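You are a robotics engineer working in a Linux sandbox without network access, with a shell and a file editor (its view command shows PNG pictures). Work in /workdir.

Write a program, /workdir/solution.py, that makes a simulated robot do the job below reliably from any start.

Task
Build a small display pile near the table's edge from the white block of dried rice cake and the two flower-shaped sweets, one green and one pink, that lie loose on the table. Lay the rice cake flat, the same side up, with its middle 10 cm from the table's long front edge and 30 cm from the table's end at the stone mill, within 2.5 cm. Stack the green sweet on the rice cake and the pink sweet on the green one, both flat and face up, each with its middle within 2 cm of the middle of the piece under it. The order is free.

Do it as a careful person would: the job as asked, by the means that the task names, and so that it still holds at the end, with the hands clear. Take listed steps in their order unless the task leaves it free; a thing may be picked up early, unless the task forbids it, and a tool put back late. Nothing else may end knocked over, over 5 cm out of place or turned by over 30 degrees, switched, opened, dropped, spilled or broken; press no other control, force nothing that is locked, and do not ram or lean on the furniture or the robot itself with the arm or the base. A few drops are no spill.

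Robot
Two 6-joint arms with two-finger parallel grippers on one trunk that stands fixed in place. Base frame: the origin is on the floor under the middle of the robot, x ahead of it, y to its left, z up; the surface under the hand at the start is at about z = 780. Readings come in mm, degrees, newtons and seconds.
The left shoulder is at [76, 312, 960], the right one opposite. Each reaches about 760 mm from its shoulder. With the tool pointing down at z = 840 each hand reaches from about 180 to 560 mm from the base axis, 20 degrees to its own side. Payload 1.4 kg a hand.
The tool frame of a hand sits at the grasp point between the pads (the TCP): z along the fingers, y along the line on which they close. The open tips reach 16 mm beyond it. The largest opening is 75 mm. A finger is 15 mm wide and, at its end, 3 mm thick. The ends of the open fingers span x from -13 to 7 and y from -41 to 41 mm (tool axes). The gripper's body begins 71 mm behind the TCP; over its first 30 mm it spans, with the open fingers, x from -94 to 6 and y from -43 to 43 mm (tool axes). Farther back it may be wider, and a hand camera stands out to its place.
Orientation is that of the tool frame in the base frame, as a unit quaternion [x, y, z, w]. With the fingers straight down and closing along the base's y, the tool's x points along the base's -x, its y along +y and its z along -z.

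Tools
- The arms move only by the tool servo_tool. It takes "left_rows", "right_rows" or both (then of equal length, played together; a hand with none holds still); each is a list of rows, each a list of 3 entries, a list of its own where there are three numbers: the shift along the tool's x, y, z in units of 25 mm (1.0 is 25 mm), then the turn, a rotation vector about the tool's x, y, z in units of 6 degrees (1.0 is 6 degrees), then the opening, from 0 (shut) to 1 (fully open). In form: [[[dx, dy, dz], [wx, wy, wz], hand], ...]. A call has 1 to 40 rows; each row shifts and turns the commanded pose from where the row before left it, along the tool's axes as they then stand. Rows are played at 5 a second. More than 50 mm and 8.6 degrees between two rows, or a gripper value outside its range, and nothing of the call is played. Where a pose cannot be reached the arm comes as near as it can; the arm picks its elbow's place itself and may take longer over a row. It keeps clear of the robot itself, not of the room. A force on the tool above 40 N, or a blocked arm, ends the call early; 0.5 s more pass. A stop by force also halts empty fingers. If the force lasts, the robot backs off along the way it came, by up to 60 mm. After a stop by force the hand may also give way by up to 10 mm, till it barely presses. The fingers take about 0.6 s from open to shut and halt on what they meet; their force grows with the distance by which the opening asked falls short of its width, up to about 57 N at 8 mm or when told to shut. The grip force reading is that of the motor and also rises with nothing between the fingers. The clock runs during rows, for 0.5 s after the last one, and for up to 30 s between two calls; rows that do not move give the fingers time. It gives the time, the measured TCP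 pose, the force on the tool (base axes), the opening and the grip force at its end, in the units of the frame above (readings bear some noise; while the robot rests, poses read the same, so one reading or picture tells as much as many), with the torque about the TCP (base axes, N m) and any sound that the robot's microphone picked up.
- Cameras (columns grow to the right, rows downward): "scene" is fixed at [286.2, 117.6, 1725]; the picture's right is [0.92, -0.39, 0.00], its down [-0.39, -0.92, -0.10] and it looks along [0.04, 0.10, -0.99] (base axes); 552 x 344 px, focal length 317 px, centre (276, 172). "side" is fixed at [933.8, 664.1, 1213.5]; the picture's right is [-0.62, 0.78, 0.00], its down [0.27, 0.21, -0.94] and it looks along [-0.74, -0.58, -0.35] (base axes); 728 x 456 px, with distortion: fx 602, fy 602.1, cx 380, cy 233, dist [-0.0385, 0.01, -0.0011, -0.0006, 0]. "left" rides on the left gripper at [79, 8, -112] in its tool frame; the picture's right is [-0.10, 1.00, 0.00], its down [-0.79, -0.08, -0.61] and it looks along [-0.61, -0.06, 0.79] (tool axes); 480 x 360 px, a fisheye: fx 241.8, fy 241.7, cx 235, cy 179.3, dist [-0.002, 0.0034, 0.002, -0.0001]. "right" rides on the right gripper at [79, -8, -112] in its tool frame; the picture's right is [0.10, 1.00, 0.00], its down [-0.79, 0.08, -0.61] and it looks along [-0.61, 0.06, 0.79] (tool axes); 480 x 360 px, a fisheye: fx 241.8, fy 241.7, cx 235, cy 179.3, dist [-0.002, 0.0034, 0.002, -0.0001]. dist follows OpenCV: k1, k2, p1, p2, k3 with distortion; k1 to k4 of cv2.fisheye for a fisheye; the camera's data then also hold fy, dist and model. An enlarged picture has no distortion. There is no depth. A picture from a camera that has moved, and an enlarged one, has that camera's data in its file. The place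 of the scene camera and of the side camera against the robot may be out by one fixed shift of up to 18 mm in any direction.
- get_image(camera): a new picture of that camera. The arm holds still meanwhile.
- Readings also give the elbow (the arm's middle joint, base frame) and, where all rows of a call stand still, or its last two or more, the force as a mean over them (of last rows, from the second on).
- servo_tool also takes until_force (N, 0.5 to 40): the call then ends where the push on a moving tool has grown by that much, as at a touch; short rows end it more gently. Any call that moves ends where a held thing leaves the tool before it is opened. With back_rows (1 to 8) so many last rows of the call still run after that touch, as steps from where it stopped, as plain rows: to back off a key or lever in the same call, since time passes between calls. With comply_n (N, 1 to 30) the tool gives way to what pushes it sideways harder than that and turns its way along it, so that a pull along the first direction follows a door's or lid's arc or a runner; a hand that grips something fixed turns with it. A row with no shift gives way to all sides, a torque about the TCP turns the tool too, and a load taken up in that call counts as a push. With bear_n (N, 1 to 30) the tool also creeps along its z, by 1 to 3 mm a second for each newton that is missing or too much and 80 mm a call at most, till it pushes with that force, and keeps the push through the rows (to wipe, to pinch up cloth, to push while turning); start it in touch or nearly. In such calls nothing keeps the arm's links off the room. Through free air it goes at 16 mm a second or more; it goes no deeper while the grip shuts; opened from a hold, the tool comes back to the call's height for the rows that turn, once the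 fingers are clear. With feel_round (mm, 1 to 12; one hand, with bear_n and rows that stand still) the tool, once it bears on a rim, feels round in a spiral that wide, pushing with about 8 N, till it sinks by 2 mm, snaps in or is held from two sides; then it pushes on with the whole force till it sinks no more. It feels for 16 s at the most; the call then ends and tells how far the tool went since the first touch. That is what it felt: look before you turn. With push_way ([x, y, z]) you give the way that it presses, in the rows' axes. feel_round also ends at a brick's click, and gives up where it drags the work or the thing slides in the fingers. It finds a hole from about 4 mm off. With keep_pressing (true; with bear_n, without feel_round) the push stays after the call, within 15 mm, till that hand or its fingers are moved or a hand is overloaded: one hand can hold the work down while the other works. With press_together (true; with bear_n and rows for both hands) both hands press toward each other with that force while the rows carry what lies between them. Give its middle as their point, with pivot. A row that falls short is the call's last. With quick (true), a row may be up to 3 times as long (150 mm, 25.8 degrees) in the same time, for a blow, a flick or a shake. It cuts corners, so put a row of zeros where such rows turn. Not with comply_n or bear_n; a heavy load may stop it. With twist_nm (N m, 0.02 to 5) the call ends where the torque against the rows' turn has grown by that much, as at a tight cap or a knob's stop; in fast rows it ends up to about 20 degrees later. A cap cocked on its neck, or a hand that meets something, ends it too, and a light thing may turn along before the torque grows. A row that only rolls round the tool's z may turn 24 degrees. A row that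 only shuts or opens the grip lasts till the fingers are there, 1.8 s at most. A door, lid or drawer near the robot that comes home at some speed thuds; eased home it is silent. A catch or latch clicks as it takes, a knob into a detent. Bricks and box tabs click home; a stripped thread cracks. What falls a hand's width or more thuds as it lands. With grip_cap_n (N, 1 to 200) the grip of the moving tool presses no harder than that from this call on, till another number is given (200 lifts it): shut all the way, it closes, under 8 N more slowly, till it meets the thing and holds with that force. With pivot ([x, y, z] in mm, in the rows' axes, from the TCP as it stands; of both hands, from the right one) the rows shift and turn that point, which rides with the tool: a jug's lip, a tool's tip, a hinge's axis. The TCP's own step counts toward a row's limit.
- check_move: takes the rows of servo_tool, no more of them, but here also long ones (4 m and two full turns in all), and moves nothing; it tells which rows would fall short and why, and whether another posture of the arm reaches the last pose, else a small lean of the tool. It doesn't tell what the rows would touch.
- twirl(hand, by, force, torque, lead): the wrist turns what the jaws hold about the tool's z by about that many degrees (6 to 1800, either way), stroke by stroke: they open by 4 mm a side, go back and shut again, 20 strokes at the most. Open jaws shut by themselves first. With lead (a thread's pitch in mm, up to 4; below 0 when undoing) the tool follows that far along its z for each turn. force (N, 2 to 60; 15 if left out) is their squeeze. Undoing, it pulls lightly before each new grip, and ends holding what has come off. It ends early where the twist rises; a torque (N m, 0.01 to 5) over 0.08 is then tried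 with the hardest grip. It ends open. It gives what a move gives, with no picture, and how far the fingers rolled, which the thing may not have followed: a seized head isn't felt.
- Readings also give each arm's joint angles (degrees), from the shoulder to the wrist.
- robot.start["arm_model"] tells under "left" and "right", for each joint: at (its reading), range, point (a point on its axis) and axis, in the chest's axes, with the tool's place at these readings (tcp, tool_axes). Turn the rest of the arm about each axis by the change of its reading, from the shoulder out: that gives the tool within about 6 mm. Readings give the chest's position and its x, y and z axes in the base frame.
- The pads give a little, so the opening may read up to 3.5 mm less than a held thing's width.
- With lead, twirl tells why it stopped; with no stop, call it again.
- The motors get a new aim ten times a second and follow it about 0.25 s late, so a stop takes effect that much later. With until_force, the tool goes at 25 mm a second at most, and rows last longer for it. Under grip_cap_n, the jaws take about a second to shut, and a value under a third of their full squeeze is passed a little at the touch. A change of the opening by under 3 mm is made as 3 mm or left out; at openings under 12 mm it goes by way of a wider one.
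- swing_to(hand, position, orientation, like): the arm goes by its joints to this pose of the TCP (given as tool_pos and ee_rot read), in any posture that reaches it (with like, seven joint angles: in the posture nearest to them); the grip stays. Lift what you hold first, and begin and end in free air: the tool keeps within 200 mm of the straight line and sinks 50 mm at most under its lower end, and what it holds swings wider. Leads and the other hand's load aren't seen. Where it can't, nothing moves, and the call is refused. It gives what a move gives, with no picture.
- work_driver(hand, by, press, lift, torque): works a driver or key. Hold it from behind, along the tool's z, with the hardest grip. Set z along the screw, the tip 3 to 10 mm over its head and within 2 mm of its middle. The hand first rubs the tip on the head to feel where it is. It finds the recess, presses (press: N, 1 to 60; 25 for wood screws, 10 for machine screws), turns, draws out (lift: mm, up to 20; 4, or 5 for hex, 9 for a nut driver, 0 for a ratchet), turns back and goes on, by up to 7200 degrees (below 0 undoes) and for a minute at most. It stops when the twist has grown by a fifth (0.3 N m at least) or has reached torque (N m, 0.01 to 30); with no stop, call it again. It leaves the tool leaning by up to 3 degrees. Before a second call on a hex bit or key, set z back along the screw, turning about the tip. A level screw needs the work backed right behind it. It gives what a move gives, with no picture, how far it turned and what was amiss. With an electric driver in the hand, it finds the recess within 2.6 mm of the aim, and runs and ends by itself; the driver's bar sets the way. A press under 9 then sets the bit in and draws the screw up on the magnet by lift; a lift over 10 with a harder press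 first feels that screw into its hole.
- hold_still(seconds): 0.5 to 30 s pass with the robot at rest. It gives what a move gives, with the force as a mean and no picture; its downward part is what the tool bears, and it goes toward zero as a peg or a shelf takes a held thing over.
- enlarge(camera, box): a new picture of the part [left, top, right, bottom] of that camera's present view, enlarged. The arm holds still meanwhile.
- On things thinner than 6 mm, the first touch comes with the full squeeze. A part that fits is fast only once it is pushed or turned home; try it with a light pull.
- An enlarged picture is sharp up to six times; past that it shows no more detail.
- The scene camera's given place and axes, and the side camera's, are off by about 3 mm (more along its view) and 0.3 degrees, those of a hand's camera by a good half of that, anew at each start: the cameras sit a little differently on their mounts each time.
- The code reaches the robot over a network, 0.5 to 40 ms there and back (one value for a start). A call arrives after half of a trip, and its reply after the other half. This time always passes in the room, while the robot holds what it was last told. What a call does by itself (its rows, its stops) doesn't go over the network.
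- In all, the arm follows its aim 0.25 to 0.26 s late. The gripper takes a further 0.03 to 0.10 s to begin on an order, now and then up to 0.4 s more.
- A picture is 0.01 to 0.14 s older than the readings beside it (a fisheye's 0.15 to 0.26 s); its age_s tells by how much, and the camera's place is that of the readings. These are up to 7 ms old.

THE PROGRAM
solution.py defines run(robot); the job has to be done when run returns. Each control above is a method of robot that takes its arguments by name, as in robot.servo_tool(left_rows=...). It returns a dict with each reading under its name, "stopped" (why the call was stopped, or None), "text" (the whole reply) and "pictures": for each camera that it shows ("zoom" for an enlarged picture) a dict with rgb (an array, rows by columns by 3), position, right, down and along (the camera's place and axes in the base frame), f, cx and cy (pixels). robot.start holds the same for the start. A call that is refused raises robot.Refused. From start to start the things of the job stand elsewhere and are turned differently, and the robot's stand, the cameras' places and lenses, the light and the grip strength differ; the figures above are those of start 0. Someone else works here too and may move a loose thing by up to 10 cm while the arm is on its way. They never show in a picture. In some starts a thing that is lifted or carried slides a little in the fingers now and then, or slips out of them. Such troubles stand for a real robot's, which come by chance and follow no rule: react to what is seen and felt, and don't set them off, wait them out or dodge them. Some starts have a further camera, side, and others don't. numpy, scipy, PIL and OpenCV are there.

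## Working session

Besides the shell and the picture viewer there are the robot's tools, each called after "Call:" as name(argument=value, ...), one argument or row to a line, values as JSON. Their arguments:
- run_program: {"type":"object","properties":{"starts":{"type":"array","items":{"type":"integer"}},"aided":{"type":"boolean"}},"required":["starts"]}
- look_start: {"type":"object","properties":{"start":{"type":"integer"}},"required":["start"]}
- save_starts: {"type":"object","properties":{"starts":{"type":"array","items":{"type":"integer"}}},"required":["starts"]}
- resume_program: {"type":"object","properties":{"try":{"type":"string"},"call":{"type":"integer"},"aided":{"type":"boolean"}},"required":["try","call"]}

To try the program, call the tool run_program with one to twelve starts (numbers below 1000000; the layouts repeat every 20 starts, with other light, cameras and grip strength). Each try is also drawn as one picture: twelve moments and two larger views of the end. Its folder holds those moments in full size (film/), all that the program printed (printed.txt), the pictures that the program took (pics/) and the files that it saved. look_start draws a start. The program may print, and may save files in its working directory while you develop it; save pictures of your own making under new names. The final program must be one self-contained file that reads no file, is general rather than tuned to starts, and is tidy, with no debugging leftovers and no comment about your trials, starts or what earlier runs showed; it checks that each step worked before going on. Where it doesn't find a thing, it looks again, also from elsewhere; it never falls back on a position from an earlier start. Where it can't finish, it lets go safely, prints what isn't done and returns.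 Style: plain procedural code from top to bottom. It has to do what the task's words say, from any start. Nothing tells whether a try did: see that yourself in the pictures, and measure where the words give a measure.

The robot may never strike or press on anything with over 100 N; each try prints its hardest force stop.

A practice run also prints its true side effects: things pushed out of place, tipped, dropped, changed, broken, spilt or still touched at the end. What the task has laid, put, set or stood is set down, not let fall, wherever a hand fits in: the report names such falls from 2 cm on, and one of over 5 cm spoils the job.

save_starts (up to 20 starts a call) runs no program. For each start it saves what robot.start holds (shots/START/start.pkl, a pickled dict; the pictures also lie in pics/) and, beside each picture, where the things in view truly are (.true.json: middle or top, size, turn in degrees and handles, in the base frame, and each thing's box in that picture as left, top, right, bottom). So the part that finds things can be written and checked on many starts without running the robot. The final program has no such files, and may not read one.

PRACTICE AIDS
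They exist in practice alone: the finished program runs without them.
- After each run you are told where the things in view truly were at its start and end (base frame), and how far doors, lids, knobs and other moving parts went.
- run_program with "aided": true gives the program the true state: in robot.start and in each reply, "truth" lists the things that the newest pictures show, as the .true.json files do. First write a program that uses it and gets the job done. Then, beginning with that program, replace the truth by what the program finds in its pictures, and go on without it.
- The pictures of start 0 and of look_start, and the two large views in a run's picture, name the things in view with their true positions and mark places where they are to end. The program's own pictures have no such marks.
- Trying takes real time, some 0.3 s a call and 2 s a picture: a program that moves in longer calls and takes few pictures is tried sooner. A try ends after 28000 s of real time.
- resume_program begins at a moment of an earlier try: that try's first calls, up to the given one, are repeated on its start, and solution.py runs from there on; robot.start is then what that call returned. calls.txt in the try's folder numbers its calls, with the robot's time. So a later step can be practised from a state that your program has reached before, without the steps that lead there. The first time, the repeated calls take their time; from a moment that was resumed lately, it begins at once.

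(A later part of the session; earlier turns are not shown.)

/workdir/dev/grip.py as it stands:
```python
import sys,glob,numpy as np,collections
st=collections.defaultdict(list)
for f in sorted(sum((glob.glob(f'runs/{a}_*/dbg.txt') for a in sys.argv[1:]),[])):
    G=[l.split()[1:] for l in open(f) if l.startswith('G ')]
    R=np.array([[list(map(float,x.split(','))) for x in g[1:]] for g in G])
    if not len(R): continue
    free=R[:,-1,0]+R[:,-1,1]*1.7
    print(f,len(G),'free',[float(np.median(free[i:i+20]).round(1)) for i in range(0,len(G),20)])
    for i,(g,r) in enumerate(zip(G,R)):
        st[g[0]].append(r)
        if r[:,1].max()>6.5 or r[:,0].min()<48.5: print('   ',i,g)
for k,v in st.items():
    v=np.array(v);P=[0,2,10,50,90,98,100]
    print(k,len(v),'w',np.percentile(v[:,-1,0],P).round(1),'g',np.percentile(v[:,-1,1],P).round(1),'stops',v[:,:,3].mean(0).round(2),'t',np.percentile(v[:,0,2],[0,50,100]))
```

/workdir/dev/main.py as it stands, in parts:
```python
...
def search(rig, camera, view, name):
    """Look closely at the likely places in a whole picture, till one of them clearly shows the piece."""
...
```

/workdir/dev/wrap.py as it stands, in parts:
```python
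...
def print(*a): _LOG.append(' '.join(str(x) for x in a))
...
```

```bash
cd /workdir; python dev/grip.py 026 | cut -c1-200 | head -60
```

```text
runs/026_start103/dbg.txt 210 free [57.7, 57.5, 57.8, 57.4, 57.2, 57.4, 57.5, 57.6, 57.9, 57.6, 57.9]
runs/026_start104/dbg.txt 252 free [39.3, 38.9, 39.1, 39.6, 38.7, 38.8, 39.1, 39.2, 38.9, 39.0, 38.9, 39.4, 39.2]
    0 ['c3', '33.2,4.4,3.5,0', '33.2,5.3,0.8,0']
    1 ['c2', '34.0,4.2,3.5,0', '34.0,3.4,0.7,0']
    2 ['c1.5', '37.1,1.9,3.0,0', '36.9,1.3,0.7,0']
    3 ['c3', '33.7,4.5,3.3,0', '33.7,4.4,0.7,0']
    4 ['c2', '34.3,4.6,3.3,0', '34.2,4.0,0.7,0']
    5 ['c1.5', '37.4,1.0,3.3,0', '37.4,1.0,0.8,0']
    6 ['c3', '36.4,1.9,3.5,0', '31.6,6.6,1.3,0']
    7 ['c2', '34.2,2.6,3.3,0', '34.2,2.7,0.7,0']
    8 ['c1.5', '33.8,3.3,3.6,0', '33.8,3.0,0.7,0']
    9 ['c3', '33.7,3.0,3.1,0', '33.7,3.3,0.8,0']
    10 ['c2', '33.3,4.0,3.5,0', '33.3,3.6,0.7,0']
    11 ['c1.5', '34.7,2.7,3.1,0', '34.7,2.0,0.7,0']
    12 ['c3', '35.0,2.1,3.5,0', '35.0,2.6,0.8,0']
    13 ['c2', '36.0,1.4,3.1,0', '36.0,1.9,0.7,0']
    14 ['c1.5', '34.5,2.5,3.2,0', '34.5,2.2,0.7,0']
    15 ['c3', '32.5,5.0,3.5,0', '32.5,5.2,0.7,0']
    16 ['c2', '34.0,3.2,3.3,0', '34.0,3.4,0.7,0']
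    17 ['c1.5', '34.3,2.4,3.3,0', '34.3,2.7,0.8,0']
    18 ['c3', '33.7,3.4,3.3,0', '33.7,2.8,0.7,0']
    19 ['c2', '34.2,2.8,3.1,0', '34.2,3.0,0.7,0']
    20 ['c1.5', '36.0,1.9,3.5,0', '36.0,0.7,0.8,0']
    21 ['c3', '32.1,4.8,4.0,0', '32.1,5.1,0.7,0']
    22 ['c2', '34.3,2.5,3.4,0', '34.3,2.4,0.7,0']
    23 ['c1.5', '36.6,1.2,3.5,0', '36.6,1.0,0.7,0']
    24 ['c3', '33.2,4.3,3.5,0', '33.2,4.5,0.7,0']
    25 ['c2', '36.0,1.5,3.6,0', '36.0,1.1,0.7,0']
    26 ['c1.5', '36.2,1.1,3.5,0', '36.2,1.4,0.7,0']
    27 ['c3', '31.8,6.0,3.6,0', '31.8,6.6,0.7,0']
    28 ['c2', '34.2,3.1,3.4,0', '34.2,2.8,0.7,0']
    29 ['c1.5', '36.9,0.6,3.5,0', '36.9,1.2,0.7,0']
    30 ['c3', '33.0,4.9,3.2,0', '33.0,4.6,0.7,0']
    31 ['c2', '33.3,3.9,3.3,0', '33.3,3.9,0.8,0']
    32 ['c1.5', '34.7,2.6,3.3,0', '34.7,2.4,0.7,0']
    33 ['c3', '33.3,3.7,3.4,0', '33.3,3.7,0.7,0']
    34 ['c2', '35.9,1.8,3.3,0', '35.9,1.2,0.8,0']
    35 ['c1.5', '36.7,0.8,3.5,0', '36.7,1.3,0.7,0']
    36 ['c3', '33.3,4.1,3.1,0', '33.2,3.7,0.8,0']
    37 ['c2', '34.7,2.2,3.3,0', '34.5,2.2,0.7,0']
    38 ['c1.5', '34.7,2.3,3.1,0', '34.7,1.8,0.7,0']
    39 ['c3', '34.9,2.1,3.5,0', '35.0,2.3,0.8,0']
    40 ['c2', '35.4,2.4,3.5,0', '35.4,2.1,0.7,0']
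    41 ['c1.5', '36.4,1.2,3.6,0', '36.4,0.9,0.7,0']
    42 ['c3', '31.8,5.8,3.9,0', '31.8,6.3,0.7,0']
    43 ['c2', '34.3,3.1,3.3,0', '34.3,2.5,0.8,0']
    44 ['c1.5', '34.9,2.2,3.3,0', '34.7,2.1,0.7,0']
    45 ['c3', '35.4,2.0,3.3,0', '35.4,2.2,0.8,0']
    46 ['c2', '33.8,3.0,3.3,0', '33.8,3.2,0.7,0']
    47 ['c1.5', '34.3,2.9,3.3,0', '34.3,2.3,0.7,0']
    48 ['c3', '33.3,3.8,3.3,0', '33.2,4.4,0.8,0']
    49 ['c2', '35.7,1.9,3.5,0', '35.7,1.7,0.7,0']
    50 ['c1.5', '36.0,1.1,3.6,0', '36.0,1.2,0.7,0']
    51 ['c3', '33.2,4.3,3.5,0', '33.0,4.0,0.8,0']
    52 ['c2', '33.7,3.8,3.3,0', '33.7,3.1,0.7,0']
    53 ['c1.5', '36.0,1.4,3.6,0', '36.0,0.9,0.7,0']
    54 ['c3', '32.5,4.7,3.5,0', '32.5,5.0,0.7,0']
    55 ['c2', '33.2,3.9,3.3,0', '33.2,4.3,0.7,0']
    56 ['c1.5', '34.7,2.5,3.5,0', '34.7,2.9,0.8,0']
    57 ['c3', '32.8,4.1,3.5,0', '32.8,4.1,0.7,0']Traceback (most recent call last):
  File "/workdir/dev/grip.py", line 11, in <module>
    if r[:,1].max()>6.5 or r[:,0].min()<48.5: print('   ',i,g)
                                              ~~~~~^^^^^^^^^^^
BrokenPipeError: [Errno 32] Broken pipe
```

```bash
cd /workdir && python - <<'E'
import glob,numpy as np,collections
st=collections.defaultdict(list)
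for f in sorted(glob.glob('runs/026_*/dbg.txt')):
    T=open(f).read().split('\n')
    G=[l.split()[1:] for l in T if l.startswith('G ')]
    R=np.array([[list(map(float,x.split(','))) for x in g[1:]] for g in G])
    long=R[0,-1,0]>45
    free=R[:,-1,0]+R[:,-1,1]*(1.7 if long else 1)
    print(f,len(G),'long' if long else 'short',[float(np.median(free[i:i+30]).round(1)) for i in range(0,len(G),30)], 'reach fails',sum('reach_round None' in l for l in T))
    n=0
    for i,(g,r) in enumerate(zip(G,R)):
        st[(long,g[0])].append(r)
        if r[:,0].min()<(48.5 if long else 30.5) and n<4: print('   ',i,g);n+=1
for k,v in sorted(st.items()):
    v=np.array(v);P=[0,2,10,50,90,98,100]
    print(k,len(v),'w',np.percentile(v[:,-1,0],P).round(1),'g',np.percentile(v[:,-1,1],P).round(1),'t',np.percentile(v[:,0,2],[0,50,98,100]))
E
```

```text
runs/026_start103/dbg.txt 210 long [57.6, 57.7, 57.4, 57.3, 57.6, 57.7, 57.7] reach fails 2
runs/026_start104/dbg.txt 252 short [37.4, 37.2, 37.1, 37.0, 37.1, 37.2, 37.2, 37.2, 37.2] reach fails 0
runs/026_start16/dbg.txt 84 short [38.4, 35.4, 33.7] reach fails 9
    35 ['c1.5', '29.7,11.9,4.0,0', '28.6,5.7,1.6,0']
    54 ['c3', '30.2,2.9,4.0,0', '30.2,3.1,0.7,0']
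    55 ['c2', '30.0,3.8,3.5,0', '30.0,3.1,0.8,0']
    57 ['c3', '30.0,3.4,4.0,0', '30.0,3.4,0.7,0']
runs/026_start256/dbg.txt 210 long [57.6, 57.8, 58.3, 57.6, 57.9, 57.6, 57.5] reach fails 2
runs/026_start28/dbg.txt 126 long [57.7, 55.7, 55.8, 58.2, 56.8] reach fails 6
    28 ['c2', '48.6,7.0,2.3,0', '45.8,8.7,1.2,0']
    79 ['c2', '0.0,45.1,5.3,0', '0.0,45.3,0.7,0']
    80 ['c1.5', '0.0,8.9,5.5,0', '0.0,8.3,0.7,0']
    81 ['c3', '0.0,0.0,5.1,0', '0.0,0.2,0.7,0']
runs/026_start7/dbg.txt 252 short [38.2, 38.1, 38.2, 38.1, 38.2, 38.2, 38.2, 38.0, 37.9] reach fails 0
(np.False_, 'c1.5') 196 w [28.6 31.8 33.4 35.  37.6 38.9 54.8] g [0.4 0.6 1.  2.2 3.7 5.4 6.3] t [3.  3.3 3.9 6.2]
(np.False_, 'c2') 196 w [29.7 30.2 33.2 34.5 36.7 38.3 56.4] g [0.7 1.  1.4 2.7 3.9 4.4 6.8] t [3.1  3.3  3.91 6.1 ]
(np.False_, 'c3') 196 w [28.9 29.4 32.  33.4 35.6 37.4 54.3] g [1.1 1.7 2.  4.  5.3 6.4 6.6] t [3.1 3.5 4.1 6.2]
(np.True_, 'c1.5') 182 w [ 0.  51.2 52.5 54.4 57.5 59.8 60. ] g [ 0.7  0.9  1.3  1.9  2.7  3.4 45.1] t [1.7 1.9 2.5 5.5]
(np.True_, 'c2') 182 w [ 0.  50.7 51.8 53.8 56.5 58.1 60. ] g [ 1.2  1.3  1.5  2.2  3.   3.9 45.3] t [1.7 1.9 2.7 6.6]
(np.True_, 'c3') 182 w [ 0.  49.5 50.6 52.6 54.  55.7 60. ] g [0.2 1.6 2.  2.8 3.7 4.1 4.4] t [1.7   2.    2.638 5.1  ]
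```

```bash
cd /workdir && cat > dev/slips.py <<'E'
import re,glob,sys,numpy as np,collections
rows=[]
for f in sorted(glob.glob('runs/0*/dbg.txt')):
    r=int(f.split('/')[1][:3])
    if r<int(sys.argv[1]) or 22<=r<=26: continue
    L=open(f).read().split('\n')
    for i,l in enumerate(L):
        m=re.match(r'  > reach_round (cake|green|pink)',l)
        if not m: continue
        seq=[]
        for x in L[i+1:]:
            if x.startswith('  > carry') or x.startswith('  > turn_over'): break
            q=re.search(r'#(\d+) t.*?\[\s*([-\d.]+)\s+([-\d.]+)\s+([-\d.]+)\s*\].* w([\d.]+) g([\d.]+)',x)
            if q: seq.append((float(q.group(5)),float(q.group(6)),'left the' in x,int(q.group(1)),float(q.group(4))))
        if len(seq)<2 or seq[0][0]<20: continue
        slip=[k for k,s in enumerate(seq) if k and (s[2] or s[0]<20)]
        g=np.mean([s[1] for s in seq[:slip[0] if slip else 3]])
        rows.append((m.group(1)=='cake',g,bool(slip)))
        if slip: print(f.split('/')[1],m.group(1),'g%.1f'%g,'at move',slip[0],'call',seq[slip[0]][3],'dz %.0f'%(seq[slip[0]][4]-seq[0][4]))
R=np.array(rows,float)
for c,th in ((1,3),(0,5.3)):
    for lo in (1,0):
        s=R[(R[:,0]==c)&((R[:,1]<th)==lo)]; print('cake' if c else 'sweet','light' if lo else 'firm',len(s),int(s[:,2].sum()))
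E
python dev/slips.py 6
```

```text
006_start10 pink g6.9 at move 1 call 684 dz 43
006_start10 pink g7.1 at move 3 call 708 dz 61
006_start8 cake g2.2 at move 2 call 25 dz 30
008_start38 cake g2.5 at move 2 call 113 dz 34
008_start41 green g4.4 at move 3 call 79 dz 39
009_start63 green g6.2 at move 1 call 956 dz 20
009_start72 cake g5.0 at move 3 call 141 dz 46
017_start16 cake g1.9 at move 2 call 62 dz 34
017_start16 pink g4.6 at move 3 call 121 dz 54
017_start28 cake g2.0 at move 1 call 65 dz 24
017_start28 green g5.2 at move 3 call 134 dz 43
017_start476 cake g2.2 at move 1 call 39 dz 24
017_start476 green g6.8 at move 3 call 171 dz 44
018_start61 green g7.2 at move 24 call 314 dz -11
019_start436 cake g3.3 at move 3 call 81 dz 19
019_start63 cake g2.0 at move 4 call 437 dz 20
021_start102 cake g1.9 at move 22 call 40 dz -1
021_start104 cake g2.4 at move 3 call 20 dz 44
021_start16 cake g2.0 at move 2 call 103 dz 19
021_start476 cake g2.2 at move 3 call 43 dz 46
021_start65 green g4.3 at move 3 call 102 dz 39
cake light 61 10
cake firm 60 2
sweet light 56 4
sweet firm 251 5
```

```bash
cd /workdir && cat dev/build.sh && sed -n 1,330p dev/main.py
```

```text
#!/bin/bash
cd /workdir; cat dev/main.py $1 dev/wrap.py > solution.py; python -m py_compile solution.py && wc -l dev/main.py
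"""Pile a rice cake, a green sweet and a pink sweet near the table's front edge.

The scene camera maps the table and the pieces. A hand's camera then guides each grasp and each
setting down, since the arm's readings are only good to some centimetres. After every move the
table is mapped anew, and the next step follows from what is seen. Units: mm and degrees.

A piece is a dict with its name, its axes and its foot. Its z axis points out of the flat side that
is seen, and its foot is the middle of the other side. A sweet's face is known by its yellow dot.
"""
import itertools

import cv2
import numpy as np
from numpy.linalg import norm
from scipy.optimize import least_squares
from scipy.spatial.transform import Rotation

TABLE_Z = 780.0
FROM_FRONT, FROM_END = 100.0, 300.0
WORK_MIDDLE, WORK_RADIUS = np.array([400.0, 40.0, TABLE_Z]), 380.0
UP = np.array([0.0, 0.0, 1.0])

HEIGHT = {"cake": 15.0, "green": 12.0, "pink": 12.0}
BEVEL = {"cake": 2.0, "green": 1.3, "pink": 1.3}
SYMMETRY = {"cake": 180, "green": 72, "pink": 72}
GRASP_STEP = {"cake": 90, "green": 36, "pink": 36}
COLOUR = {"cake": (0.1, 0.24), "green": (0.0, 0.58), "pink": (0.33, 0.2)}  # log(R/G), log(G/B)
DOT_COLOUR = np.array([0.21, 0.84])
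WOOD_GLOW = np.float32([0.25, 0.2, 0.0])  # what the table's light adds to the tint of an upright side
CAKE_HALF = np.array([30.0, 20.0])
PETAL_AT, PETAL_RADIUS, DOT_RADIUS = 9.3, 7.2, 3.5
FIXED = 0.3  # the freedom left to a fit where a tilt or a height is known

SIDE = {"left": 1, "right": -1}
PINCH = np.array([-0.5, 0.0, 11.0])  # where the pads meet a flat piece, in the tool frame
TIP = np.array([7.0, 0.0, 16.0])  # the lowest corner of a leaning finger
TIP_GAP = 2.7  # between that corner and what a piece lies on
RELEASE_GAP = 3.5  # between a sweet and its seat, which keeps the fingertips off the piece below
CAMERA_TILT = 33.0  # between the fingers and the hand camera's sight of the pinch point
FULL_OPENING = 75.0
TILTS = (-38, -25, -15, -5, 5, 15, 22, 30, 38, 45)
GRIP_N = {"cake": 3.0, "green": 4.0, "pink": 4.0}  # the cake dents easily


# Geometry

def turn(vector):
    return Rotation.from_rotvec(vector, degrees=True).as_matrix()


def turn_of(matrix):
    return Rotation.from_matrix(matrix).as_rotvec(degrees=True)


def unit(angles):
    a = np.radians(angles)
    return np.stack([np.cos(a), np.sin(a), 0 * a], -1)


def heading(vector):
    return np.degrees(np.arctan2(vector[1], vector[0]))


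def wrapped(angle, period=360.0):
    return (angle + period / 2) % period - period / 2


def on_level(eye, rays, z):
    return eye + rays * (z - eye[2]) / rays[..., 2:]


def pointing(yaw, tilt):
    """Tool axes with the fingers down, their tips leaning by tilt toward the heading yaw."""
    return turn(UP * yaw) @ turn([0, -tilt, 0]) @ np.diag([-1.0, 1.0, -1.0])


def drawn_back(point, yaw, tilt, height):
    """The place at a height above a point from which fingers of this heading and tilt point at it."""
    return point + (UP - unit(yaw) * np.tan(np.radians(tilt))) * height


def plan_grid(centre, half, step, z):
    """A square of points on a level plane; rows run along x, columns along y."""
    ticks = np.arange(-half, half + step / 2, step)
    x, y = np.meshgrid(centre[0] + ticks, centre[1] + ticks, indexing="ij")
    return np.dstack([x, y, np.full_like(x, z)])


def top_of(piece):
    return piece["foot"] + piece["axes"][:, 2] * HEIGHT[piece["name"]]


def is_raised(piece):
    return piece["foot"][2] > TABLE_Z + 8


def is_tipped(piece):
    return piece["axes"][2, 2] < np.cos(np.radians(18))


def lies_right(piece):
    return piece["name"] == "cake" or piece["dotted"] and not is_tipped(piece)


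def apart(point, other):
    return norm((point - other)[:2])


def distance_to(piece, points):
    """How far points lie outside a piece's rim, seen from above."""
    if piece["name"] == "cake":
        return norm(np.maximum(np.abs((points - piece["foot"]) @ piece["axes"])[..., :2] - CAKE_HALF, 0), axis=-1)
    return np.maximum(norm((points - piece["foot"])[..., :2], axis=-1) - PETAL_AT - PETAL_RADIUS, 0)


# Pictures

def make_view(picture):
    view = dict(picture)
    u, _, v = np.linalg.svd(np.array([picture["right"], picture["down"], picture["along"]], float).T)
    view["axes"] = u @ v
    view["position"] = np.array(picture["position"], float)
    log = np.log(cv2.GaussianBlur(picture["rgb"].astype(np.float32), (0, 0), 0.8) + 10)
    view["tint"] = np.dstack([log[..., 0] - log[..., 1], log[..., 1] - log[..., 2], 0.25 * log.mean(2)])
    return view


def project(view, points):
    c = (points - view["position"]) @ view["axes"]
    r = np.hypot(c[..., 0], c[..., 1]) + 1e-9
    k = view.get("dist", np.zeros(4))
    if view.get("model") == "fisheye":
        a = np.arctan2(r, c[..., 2])
        a = a * (1 + k[0] * a**2 + k[1] * a**4 + k[2] * a**6 + k[3] * a**8)
    else:
        a = np.minimum(r / np.maximum(c[..., 2], 1e-3), 2.0)
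        a = a * (1 + k[0] * a**2 + k[1] * a**4)
    return c[..., :2] * (a / r)[..., None] * [view["f"], view.get("fy", view["f"])] + [view["cx"], view["cy"]]


def sample(image, pixels):
    grid = (pixels - 0.5).astype(np.float32).reshape(-1, pixels.shape[-2], 2)
    out = cv2.remap(image, grid, None, cv2.INTER_LINEAR, borderMode=cv2.BORDER_REPLICATE)
    return out.reshape(pixels.shape[:-1] + image.shape[2:])


def in_picture(view, pixels):
    return np.all((pixels > 2) & (pixels < np.array(view["rgb"].shape[1::-1]) - 2), -1)


def whole_view(rig, camera):
    return make_view(rig["robot"].get_image(camera=camera)["pictures"][camera])


def enlarged_view(rig, camera, centre, radius):
    """A new picture of what lies within a radius of a point."""
    lens = dict(rig["lenses"][camera])
    if camera in SIDE:
        pinch, axes = tool_pose(rig, camera)
        lens["position"], lens["axes"] = pinch + axes @ lens["position"], axes @ lens["axes"]
    size = np.array(lens["rgb"].shape[1::-1])
    half = np.clip(lens["f"] * np.arctan2(radius, norm(centre - lens["position"])), 32, size.min() / 2)
    middle = np.clip(project(lens, centre), half, size - half)
    box = [int(edge) for edge in np.r_[middle - half, middle + half]]
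    return make_view(rig["robot"].enlarge(camera=camera, box=box)["pictures"]["zoom"])


# Finding the pieces

def outline(name):
    """Points and outward normals round a piece, in its own frame."""
    if name == "cake":
        points, normals = [], []
        for side in range(4):
            out, half = CAKE_HALF[side % 2], int(CAKE_HALF[1 - side % 2] - BEVEL[name])
            along = np.linspace(-half, half, half + 1)[:, None]
            points.append(unit(90.0 * side) * out + unit(90.0 * side + 90) * along)
            normals.append(unit(90.0 * side) + 0 * along)
        return np.vstack(points), np.vstack(normals)
    petals = np.repeat(np.arange(5) * 72.0, 17)
    normals = unit(petals + np.tile(np.linspace(-72, 72, 17), 5))
    return unit(petals) * PETAL_AT + normals * PETAL_RADIUS, normals


def edges(name, eye):
    """Points and directions of the edges of a piece that show from a point given in its frame."""
    points, normals = outline(name)
    sight = eye - points
    facing = np.degrees(np.arctan2(np.sum(normals * sight, 1), sight[:, 2]))
    slope = np.radians(np.where(facing < 0, -facing, np.minimum(45, 4 * facing)))[:, None]
    top = points + UP * HEIGHT[name] + BEVEL[name] * (normals * (np.cos(slope) - 1) + UP * (np.sin(slope) - 1))
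    bottom = points + 0.3 * BEVEL[name] * (UP - normals)
    rims = [(top, normals), (bottom[facing > 8], normals[facing > 8])]
    if name != "cake":
        ring = unit(np.arange(0, 360, 24.0))
        rims.append((ring * DOT_RADIUS + UP * (HEIGHT[name] + 0.5), ring))
    return np.vstack([rim[0] for rim in rims]), np.cross(UP, np.vstack([rim[1] for rim in rims]))


def candidates(view, name, foot, reach, step, count):
    """Likely poses of a piece within reach of a place, from its outline and colour in a plan view."""
    grid = plan_grid(foot, reach + 45, step, foot[2] + HEIGHT[name])
    pixels = project(view, grid)
    blur = max(0.3, 0.5 * step * view["f"] / norm(foot - view["position"]))
    plan = sample(cv2.GaussianBlur(view["tint"], (0, 0), blur), pixels)
    gx, gy = np.gradient(plan, step, axis=(0, 1))
    xx, yy, xy = (gx * gx).sum(2), (gy * gy).sum(2), (gx * gy).sum(2)
    weight = in_picture(view, pixels) / (xx + yy + 0.025**2)
    fields = [cv2.GaussianBlur((f * weight).astype(np.float32), (0, 0), 0.8 / step) for f in (xx - yy, 2 * xy)]
    half = int(50 / step)
    eye = view["position"] - foot
    best, best_yaw = np.full(grid.shape[:2], -1.0), np.zeros(grid.shape[:2])
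    for yaw in np.arange(0, SYMMETRY[name], 6.0):
        spin = turn(UP * yaw)
        points, directions = edges(name, eye @ spin)
        points, d = on_level(eye, points @ spin.T - eye, HEIGHT[name]), directions @ spin.T
        cells = np.clip(np.round(points[:, :2] / step).astype(int), -half, half) + half
        score = 0
        for field, w in zip(fields, (d[:, 1]**2 - d[:, 0]**2, -2 * d[:, 0] * d[:, 1])):
            kernel = np.zeros((2 * half + 1, 2 * half + 1), np.float32)
            np.add.at(kernel, tuple(cells.T), w / len(w))
            score = score + cv2.filter2D(field, -1, kernel, borderType=cv2.BORDER_CONSTANT)
        best_yaw[score > best] = yaw
        best = np.maximum(best, score)
    best -= norm(cv2.GaussianBlur(plan, (0, 0), 4 / step)[..., :2] - COLOUR[name], axis=2)
    best[(norm(grid[..., :2] - foot[:2], axis=2) > reach) | ~in_picture(view, pixels)] = -9
    found = []
    for _ in range(count):
        cell = np.unravel_index(best.argmax(), best.shape)
        found.append({"name": name, "foot": grid[cell] - UP * HEIGHT[name], "axes": turn(UP * best_yaw[cell]),
                      "likeness": best[cell]})
        best[norm(grid - grid[cell], axis=2) < max(4, reach / 12)] = -9
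    return found


def edge_shifts(view, tint, pixels, normals, span, scale):
    """How far along its normal the nearest strong edge lies from each pixel, and the trust in it."""
    offsets = np.linspace(-1.5 * span, 1.5 * span, 31)
    lines = pixels[:, None] + offsets[:, None] * normals[:, None]
    changes = [norm(sample(tint, lines + 0.7 * way[:, None]) - sample(tint, lines - 0.7 * way[:, None]), axis=2)
               for way in (normals, normals[:, ::-1] * [1, -1])]
    strength = np.maximum(changes[0] - changes[1], 0)
    peak = (strength * np.exp(-0.5 * (offsets / span)**2)).argmax(1)
    near = strength**2 * (np.abs(offsets - offsets[peak, None]) <= max(1.0, 0.3 * scale)) + 1e-12
    contrast = strength[np.arange(len(peak)), peak]
    trust = contrast**2 / (contrast**2 + 0.02**2) * in_picture(view, pixels)
    return (near * offsets).sum(1) / near.sum(1), trust


def fit_piece(view, guess, lean, rise):
    """Pull a piece onto the edges in a picture; lean and rise say how far it may tilt and change height."""
    name, foot, axes = guess["name"], guess["foot"], guess["axes"]
    scale = view["f"] / norm(foot - view["position"])
    tint = cv2.GaussianBlur(view["tint"], (0, 0), max(0.3, 0.15 * scale))
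    prior = np.diag([0.02, 0.02, 1 / rise, 1 / lean, 1 / lean, 0.05])**2
    for width in (3.0, 2.5, 2.0, 1.5, 1.2, 1.0, 0.8, 0.6, 0.6):
        points, directions = edges(name, (view["position"] - foot) @ axes)
        arms = points @ axes.T
        pixels = project(view, foot + arms)
        along = project(view, foot + arms + 0.1 * directions @ axes.T) - pixels
        normals = along[:, ::-1] * [1, -1] / norm(along, axis=1, keepdims=True)
        span = max(1.2, width * scale)
        shifts, trust = edge_shifts(view, tint, pixels, normals, span, scale)
        moves = list(np.eye(3)) + [np.radians(np.cross(axis, arms)) for axis in np.eye(3)]
        slopes = 10 * np.stack([((project(view, foot + arms + 0.1 * m) - pixels) * normals).sum(1) for m in moves], 1)
        back = np.r_[0, 0, guess["foot"][2] - foot[2], np.degrees(np.cross(axes[:, 2], guess["axes"][:, 2]))[:2], 0]
        step = np.zeros(6)
        for sharpness in (0.8, 0.8, 0.5, 0.5):
            weights = trust / (1 + ((shifts - slopes @ step) / (span * sharpness))**2)**2 / (1 + 0.5 * width * scale)**2
            step = np.linalg.solve(slopes.T @ (slopes * weights[:, None]) + prior,
                                   slopes.T @ (weights * shifts) + prior @ back)
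        foot, axes = foot + step[:3], turn(step[3:]) @ axes
    support = np.mean(trust * np.exp(-0.5 * ((shifts - slopes @ step) / max(0.6, 0.35 * scale))**2))
    face = outline(name)[0] * (0.9 if name == "cake" else 0.65)
    colour, middle = (np.median(sample(view["tint"], project(view, foot + (ring + UP * HEIGHT[name]) @ axes.T)), 0)[:2]
                      for ring in (face, face / 6))
    dot = DOT_COLOUR - COLOUR[name]
    return {"name": name, "foot": foot, "axes": axes, "support": support, "off_colour": norm(colour - COLOUR[name]),
            "dotted": (middle - colour) @ dot > 0.45 * dot @ dot}


def best_fit(fits):
    return max(fits, key=lambda fit: fit["support"], default=None)


def find_in(view, name, foot, reach, up=UP, lean=4.0, rise=15.0):
    """The piece within reach of a place in a picture, facing about the way up, or None."""
    slant = Rotation.align_vectors(up, UP)[0].as_matrix()
    view = dict(view, position=foot + (view["position"] - foot) @ slant, axes=slant.T @ view["axes"],
                tint=view["tint"] - WOOD_GLOW * np.float32(1 - up[2]))
    levels = (0, -12, 12) if rise > 12 and reach > 20 else (0,)
    fits = [fit_piece(view, guess, lean, rise)
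            for level in levels for guess in candidates(view, name, foot + UP * level, reach, 0.7, 4)]
    return best_fit(dict(fit, foot=foot + slant @ (fit["foot"] - foot), axes=slant @ fit["axes"])
                    for fit in fits if fit["support"] > 0.5 and fit["off_colour"] < 0.33)


def look_for(rig, camera, name, foot, reach, up=UP, lean=4.0):
    """The piece within reach of a place, from a new enlarged picture, or None."""
    view = enlarged_view(rig, camera, foot + up * HEIGHT[name] / 2, reach + (42 if name == "cake" else 26))
    return find_in(view, name, foot, reach, up, *((FIXED, FIXED) if camera == "scene" else (lean,)))


def merit(view, piece):
    """How surely a fit is the piece: by its edges, its colour and the bare table round it."""
    wood, seen = wood_at(view, piece["foot"] + unit(np.arange(0, 360, 10.0)) * 42)
    return piece["support"] - piece["off_colour"] - 0.5 * max(0, np.mean(seen & ~wood) - 0.25)


def search(rig, camera, view, name):
    """Look closely at the likely places in a whole picture, till one of them clearly shows the piece."""
    found = []
    for guess in candidates(view, name, WORK_MIDDLE, WORK_RADIUS, 1.5, 6):
        piece = look_for(rig, camera, name, guess["foot"], 25)
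        if piece and merit(view, piece) > 0.35 and lies_right(piece):
            found.append(piece)
            if merit(view, piece) > 0.52:
                break
    return max(found, key=lambda piece: merit(view, piece), default=None)


def laid_on_table(piece):
    return dict(piece, foot=np.r_[piece["foot"][:2], TABLE_Z], axes=turn(UP * heading(piece["axes"][:, 0])))


def search_by_hand(rig, name):
    """Look for a piece from above with each hand's camera."""
    for hand, x, tilt in (("right", 330, 0), ("left", 330, 0), ("right", 440, 15), ("left", 440, 15)):
        place = np.array([x, SIDE[hand] * 130, TABLE_Z + 170])
        move(rig, hand, place, pointing(-SIDE[hand] * 15, tilt), FULL_OPENING)
```

```bash
cd /workdir && sed -n 330,660p dev/main.py
```

```text
        move(rig, hand, place, pointing(-SIDE[hand] * 15, tilt), FULL_OPENING)
        piece = search(rig, hand, whole_view(rig, hand), name)
        park(rig, hand)
        if piece:
            return laid_on_table(piece)
    return None


def fits_at_any_slant(view, name, place):
    """The poses that fit a sweet near a place in a hand's picture, however it lies."""
    middle = top_of(candidates(view, name, place + UP * 8, 55, 0.7, 1)[0]) - UP * 3
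    sight = (view["position"] - middle) / norm(view["position"] - middle)
    ups = [UP] + [turn(unit(way) * slope) @ UP for slope in (38, 65, 90) for way in range(0, 360, 30)]
    fits = [find_in(view, name, middle - up * 6, 22, up, 8.0) for up in ups if up @ sight > 0.35]
    return [fit for fit in fits if fit and fit["support"] > 0.58 and fit["axes"][:, 2] @ sight > 0.35]


def inspect(rig, name, place):
    """Look at a sweet from one side after another, till it is clear how it lies. Gives the best fit, or None."""
    fits = []
    for hand in sorted(SIDE, key=lambda hand: -SIDE[hand] * place[1]):
        for swing in (0, -55, 55):
            yaw = azimuth(rig, hand, place) + swing
            pose = drawn_back(place, yaw, 25, 90), pointing(yaw, 22)
            if joint_margin(rig, hand, *pose) > 3:
                move(rig, hand, *pose, FULL_OPENING)
                fits += fits_at_any_slant(enlarged_view(rig, hand, place + UP * 20, 80), name, place)
            if fits and best_fit(fits)["support"] > 0.7:
                park(rig, hand)
                return best_fit(fits)
        park(rig, hand)
    return best_fit(fits)


def check_sweets(rig, view, pieces, goal):
    """Inspect a sweet that the scene camera leaves in doubt, as after a fall, and mend the map."""
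    for name, other in (("pink", "green"), ("green", "pink")):
        sweet = pieces.get(name)
        if not sweet:
            hints = [hint["foot"] for hint in candidates(view, name, WORK_MIDDLE, WORK_RADIUS, 1.5, 4)
                     if hint["likeness"] > 0.1 and -FROM_FRONT < hint["foot"][0] - goal[0] < 170
                     and not (other in pieces and apart(hint["foot"], pieces[other]["foot"]) < 12)]
            hints += [plan["ended_at"] for plan in rig["failed"][name][-1:]]
            seen = hints and inspect(rig, name, hints[0])
            sweet = laid_on_table(seen) if seen and lies_right(seen) else seen
        elif name not in rig["seated"] and (sweet["support"] < 0.75 or distance_to(pieces["cake"], sweet["foot"]) < 20):
            seen = inspect(rig, name, sweet["foot"])
            sweet = seen if seen and not lies_right(seen) else sweet
        if sweet:
            pieces[name] = sweet
            if is_raised(sweet) or not lies_right(sweet):
                return


def survey(rig):
    """A picture from the scene camera and the pieces in it; a sweet seen over the cake is put at its level."""
    view = whole_view(rig, "scene")
    pieces = {}
    for name in ("cake", "pink", "green"):
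        covered = name == "green" and "pink" in rig["seated"] and "pink" in pieces and is_raised(pieces["pink"])
        piece = None if covered else search(rig, "scene", view, name)
        if not piece and name == "cake":
            piece = search_by_hand(rig, name)
        if piece and name != "cake" and "cake" in pieces:
            level = HEIGHT["cake"] + HEIGHT["green"] * (name == "pink" and "green" in rig["seated"])
            top = on_level(view["position"], top_of(piece) - view["position"], TABLE_Z + level + HEIGHT[name])
            if distance_to(pieces["cake"], top) < 6:
                piece["foot"] = top - UP * HEIGHT[name]
        if piece:
            pieces[name] = piece
    return view, pieces


# Measuring the table

def wood_at(view, points):
    """Which of the points show bare wood, and which are in the picture at all."""
    warmth = view["rgb"][..., 0].astype(np.float32) - view["rgb"][..., 2]
    pixels = project(view, points)
    seen = in_picture(view, pixels)
    return seen & (sample(warmth, pixels) > 0.45 * np.percentile(warmth, 90)), seen


def table_edge(view, axis, farthest):
    """Points on the straight border where the table begins along x (axis 0) or along y (axis 1)."""
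    grid = plan_grid([400, -150], 500, 2.0, TABLE_Z)
    wood, seen = wood_at(view, grid)
    labels = cv2.connectedComponents(wood.astype(np.uint8), connectivity=4)[1]
    table = labels == np.bincount(labels[wood], minlength=1).argmax()
    if axis:
        grid, table, seen = grid.swapaxes(0, 1), table.T, seen.T
    first, lanes = table.argmax(0), np.arange(len(grid))
    points = grid[first, lanes] - np.eye(3)[axis]
    points = points[(first > 5) & seen[first - 5, lanes] & (points[:, 0] < farthest)]
    best = points[:0]
    for slope in np.arange(-0.25, 0.25, 0.005) if len(points) else ():
        offsets = points[:, axis] - slope * points[:, 1 - axis]
        close = np.abs(offsets[:, None] - offsets) < 2.0
        best = max(best, points[close[close.sum(1).argmax()]], key=len)
    return best if len(best) >= 40 else None


def end_by_hand(rig, inward, along, front, pieces):
    """Where the table ends along its front edge, from the right hand's camera.

    The front edge and the pieces, whose places are mapped, tell where that camera truly is.
    """
    ends, weights = [], []
    for x, y, yaw in ((70, -200, 10), (50, -150, 0), (60, -250, 20), (90, -220, 0)):
        move(rig, "right", np.array([front + x, y, TABLE_Z + 190]), pointing(yaw, 0), 0)
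        view = whole_view(rig, "right")
        eye, front_points, end_points = view["position"], table_edge(view, 0, front + 80), table_edge(view, 1, front + 220)
        pairs = [(look_for(rig, "right", name, piece["foot"], 60), piece) for name, piece in pieces.items()]
        pairs = [(top_of(seen), top_of(mapped)) for seen, mapped in pairs if seen]
        if front_points is None or end_points is None or not pairs:
            continue

        def misses(p):
            def place(points, z):
                return on_level(eye + p[:3], (points - eye) @ turn(p[3:6]).T, z)
            return np.concatenate([p[:6] / [20, 20, 8, 5, 5, 5],
                                   (place(front_points, TABLE_Z) @ inward - front) * 2 / len(front_points)**0.5,
                                   (place(end_points, TABLE_Z) @ along - p[6]) * 2 / len(end_points)**0.5]
                                  + [place(seen, mapped[2]) - mapped for seen, mapped in pairs])

        fit = least_squares(misses, np.r_[np.zeros(6), end_points[:, 1].mean()])
        if fit.cost < 15:
            ends.append(fit.x[6])
            weights.append(1 / np.linalg.inv(fit.jac.T @ fit.jac)[6, 6])
    park(rig, "right")
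    return np.average(ends, weights=weights) if ends else None


def find_goal(rig, view, pieces):
    """The place for the cake's middle in the scene camera's map, or None."""
    front_points = table_edge(view, 0, 650)
    if front_points is None:
        return None
    inward = unit(-np.degrees(np.arctan(np.polyfit(front_points[:, 1], front_points[:, 0], 1)[0])))
    along = np.cross(UP, inward)
    front = np.mean(front_points @ inward)
    end_points = table_edge(view, 1, front + 340)
    if end_points is not None and np.std(end_points @ along) < 2:
        end = np.mean(end_points @ along)
    else:
        end = end_by_hand(rig, inward, along, front, pieces)
    return None if end is None else inward * (front + FROM_FRONT) + along * (end + FROM_END) + UP * TABLE_Z


# Moving the arms

def tool_pose(rig, hand):
    """The pinch point and the tool's axes, as read."""
    axes = Rotation.from_quat(rig["read"][hand + "_ee_rot"]).as_matrix()
    return np.array(rig["read"][hand + "_tool_pos"]) + axes @ PINCH, axes


def rows_between(start, end, opening, stride, swing_step):
    """Rows that lead straight from one pose (pinch point, axes) to another."""
    shift = (end[0] - end[1] @ PINCH) - (start[0] - start[1] @ PINCH)
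    swing = turn_of(start[1].T @ end[1])
    count = int(min(34, max(norm(shift) / stride, norm(swing) / swing_step))) + 1
    return [[(shift @ start[1] @ turn(swing * i / count) / count / 25).tolist(), (swing / count / 6).tolist(),
             float(opening / FULL_OPENING)] for i in range(count)]


def move(rig, hand, pinch, axes, opening=None, stride=35.0, rest=1, **options):
    """Go straight to a pose. The way is taken from the readings, so a repeat makes up for the arm's lag."""
    if opening is not None:
        rig["opening"][hand] = opening
    rows = rows_between(tool_pose(rig, hand), (pinch, axes), rig["opening"][hand], stride, 7.0)
    rows += [[[0, 0, 0], [0, 0, 0], rows[-1][2]]] * rest
    rig["read"] = rig["robot"].servo_tool(**{hand + "_rows": rows}, **options)
    return not rig["read"]["stopped"] and norm(tool_pose(rig, hand)[0] - pinch) < 30


def set_fingers(rig, hand, opening, **options):
    move(rig, hand, *tool_pose(rig, hand), opening, rest=5, **options)


def rise_to(rig, hand, z):
    """Go straight up till the pinch point is at a height."""
    for _ in range(3):
        pinch, axes = tool_pose(rig, hand)
        if pinch[2] > z - 4:
            break
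        if not move(rig, hand, pinch + UP * (z - pinch[2]), axes, stride=20.0):
            return False
    return True


def park(rig, hand):
    """Take an empty hand up and out of the scene camera's view."""
    rise_to(rig, hand, TABLE_Z + 65)
    pinch, axes = tool_pose(rig, hand)
    if pinch[2] < TABLE_Z + 130:
        outward, tilt = azimuth(rig, hand, pinch), np.degrees(np.arccos(-axes[2, 2]))
        move(rig, hand, drawn_back(pinch, outward, tilt, 85), pointing(outward, tilt))
    place = np.array([280.0, SIDE[hand] * 520.0, TABLE_Z + 210])
    move(rig, hand, place, pointing(SIDE[hand] * 45, 0), FULL_OPENING, stride=45.0, grip_cap_n=GRIP_N["cake"])


# Choosing a hand and a grasp

def azimuth(rig, hand, point):
    return heading(point - rig["robot"].start["arm_model"][hand]["point"][0])


def joint_margin(rig, hand, pinch, axes):
    """How far the joints stay from their stops and the elbow from stretched or folded; below 0 if out of reach."""
    start = rig["robot"].start
    model = {key: np.array(value, float) for key, value in start["arm_model"][hand].items()}
    target = pinch - axes @ PINCH - start["chest position"]
    angles = np.array([model["axis"][0, 2] * azimuth(rig, hand, pinch), 40, 0, 80, 50, 90, 0])
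    for _ in range(12):
        spin, tool, joints = np.eye(3), np.zeros(3), []
        for point, axis, change in zip(model["point"], model["axis"], angles - model["at"]):
            point, axis = spin @ point + tool, spin @ axis
            joints.append((point, axis))
            swing = turn(axis * change)
            spin, tool = swing @ spin, swing @ (tool - point) + point
        tool = spin @ model["tcp"] + tool
        miss = np.r_[target - tool, turn_of(axes @ model["tool_axes"] @ spin.T)]
        if norm(miss) < 2:
            margins = np.minimum(angles - model["range"][:, 0], model["range"][:, 1] - angles)
            return min(np.delete(margins, 2).min(), (angles[3] - 30) / 2, 158 - angles[3])
        points, ways = np.array(joints).swapaxes(0, 1)
        step = np.linalg.lstsq(np.hstack([np.radians(np.cross(ways, tool - points)), ways]).T, miss, rcond=None)[0]
        angles = angles + step / max(1, np.abs(step).max() / 25)
    return -1


def posture_cost(rig, hand, foot, yaw, tilt):
    """How awkward it is to work at a place with this hand, heading and tilt."""
    outward = azimuth(rig, hand, foot)
    margin = min(joint_margin(rig, hand, foot + spare, pointing(yaw, tilt)) for spare in (UP * 10, UP * 45 + unit(outward) * 18))
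    return np.inf if margin < 0 else max(0, 14 - margin)**2 / 20 + ((yaw - outward) / 45)**2


def way_in(rig, plan, foot):
    """The two poses by which a hand comes to look at a piece."""
    outward, yaw, tilt = azimuth(rig, plan["hand"], foot), plan["yaw"], plan["tilt"]
    return [(drawn_back(foot, outward, tilt, 135), pointing(outward, tilt)),
            (drawn_back(foot, yaw, plan["approach"], 80), pointing(yaw, tilt))]


def clears_body(rig, plan, foot, target):
    """Whether the robot lets the arm work at both places, with some room to spare toward its body."""
    hand, tilt, spare = plan["hand"], plan["tilt"], np.array([-22.0, 0.0, 10.0])
    poses = [tool_pose(rig, hand), *way_in(rig, plan, foot),
             (foot + spare, pointing(plan["yaw"], tilt)), (target + spare, pointing(plan["place_yaw"], plan["place_tilt"]))]
    rows = [row for start, end in zip(poses, poses[1:]) for row in rows_between(start, end, FULL_OPENING, 300, 60)]
    return not any("fall short" in key for key in rig["robot"].check_move(**{hand + "_rows": rows}))


def grip_width(piece, axes):
    if piece["name"] != "cake":
        return 2 * (PETAL_AT + PETAL_RADIUS) - 2
    return 2 * CAKE_HALF[np.abs(axes[:, 1] @ piece["axes"][:, :2]).argmax()]


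def opening_for(width):
    return min(FULL_OPENING, width + 22)


def crowding_cost(view, piece, others, yaw):
    """How near the open fingers come to other things when they go down round a piece."""
    width = grip_width(piece, pointing(yaw, 0))
    sideways = np.array([width / 2 + 7, opening_for(width) / 2 + 4])
    points = np.array([piece["foot"] + unit(yaw) * x + unit(yaw + 90) * y
                       for x in (-8, 0, 8) for y in np.r_[sideways, -sideways]])
    beside = [other for other in others if top_of(other)[2] > piece["foot"][2] + 4]
    gap = min((distance_to(other, points).min() for other in beside), default=np.inf)
    return max(0, 12 - gap)**2 / 4 + 6 * np.mean(~wood_at(view, points)[0]) * (not is_raised(piece))


def holds(piece):
    """The ways to take a piece and lay it face up: the hand's heading, its tilt before and after, and a cost.

    The approach is the tilt of the hand's way down, which has to keep the piece's seen side in view.
    """
    up = piece["axes"][:, 2]
    if is_tipped(piece):
        yaws = heading(up) + np.array([0, 180])
    else:
        yaws = heading(piece["axes"][:, 0]) + np.arange(0, 360, GRASP_STEP[piece["name"]])
    if lies_right(piece):
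        return [{"yaw": yaw, "tilt": tilt, "place_tilt": tilt, "approach": tilt, "cost": ((tilt - 15) / 8)**2}
                for yaw in yaws for tilt in TILTS if tilt > 0]
    ways = []
    for yaw, tilt, place_tilt in itertools.product(yaws, TILTS, TILTS):
        slope = np.degrees(np.arctan2(-up @ unit(yaw), up[2]))
        left = abs(wrapped(slope + 180 * (not piece["dotted"]) + place_tilt - tilt))
        if tilt > -20 and -57 < tilt + CAMERA_TILT - slope < 84:
            ways.append({"yaw": yaw, "tilt": tilt, "place_tilt": place_tilt, "approach": max(tilt, slope - 50),
                         "cost": (max(0, left - 20) / 10)**2 + ((tilt - 15) / 15)**2 + ((place_tilt - 10) / 15)**2})
    return ways


def lift_for(piece, others, target):
    """How high a piece is lifted to pass over what lies in its way; a pile at the target is seen to later."""
    way = np.linspace(piece["foot"], target, 40)
    tops = [top_of(other)[2] for other in others
            if distance_to(other, way).min() < 55 and distance_to(other, target) > 0]
    bottom = TABLE_Z if is_tipped(piece) else piece["foot"][2]
    return max(tops + [bottom]) - bottom + 16 + apart(piece["foot"], target) / 35


def plan_carry(rig, view, piece, others, target):
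    """The best hand, headings and tilts for taking a piece to a target, or None if no hand can."""
    plans, foot = [], piece["foot"]
    nudge = piece["name"] == "cake" and apart(foot, target) < 45
    for hand in SIDE:
        here, there = azimuth(rig, hand, foot), azimuth(rig, hand, target)
        placings = {tilt: min((posture_cost(rig, hand, target, yaw, tilt) + abs(yaw) / 90, yaw)
                              for yaw in (there, there / 2, 0.0, there + 90)) for tilt in TILTS}
        for hold in holds(piece):
            yaw, tilt = here + wrapped(hold["yaw"] - here), hold["tilt"]
            place_cost, place_yaw = placings[hold["place_tilt"]]
            if abs(yaw - here) > 115 or place_cost == np.inf:
                continue
            cost = hold["cost"] + place_cost + posture_cost(rig, hand, foot, yaw, tilt)
            cost += crowding_cost(view, piece, others, yaw) + 4 * (grip_width(piece, pointing(yaw, 0)) > 50)
            cost += sum(1 + (tilt == old["tilt"]) + (abs(yaw - old["yaw"]) < 18)
                        for old in rig["failed"][piece["name"]] if old["hand"] == hand)
            plans.append(dict(hold, cost=cost, hand=hand, yaw=yaw, place_yaw=yaw if nudge else place_yaw))
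    for plan in sorted(plans, key=lambda plan: plan["cost"]):
        if plan["cost"] < np.inf and clears_body(rig, plan, foot, target):
            return dict(plan, lift=lift_for(piece, others, target))
    return None
```

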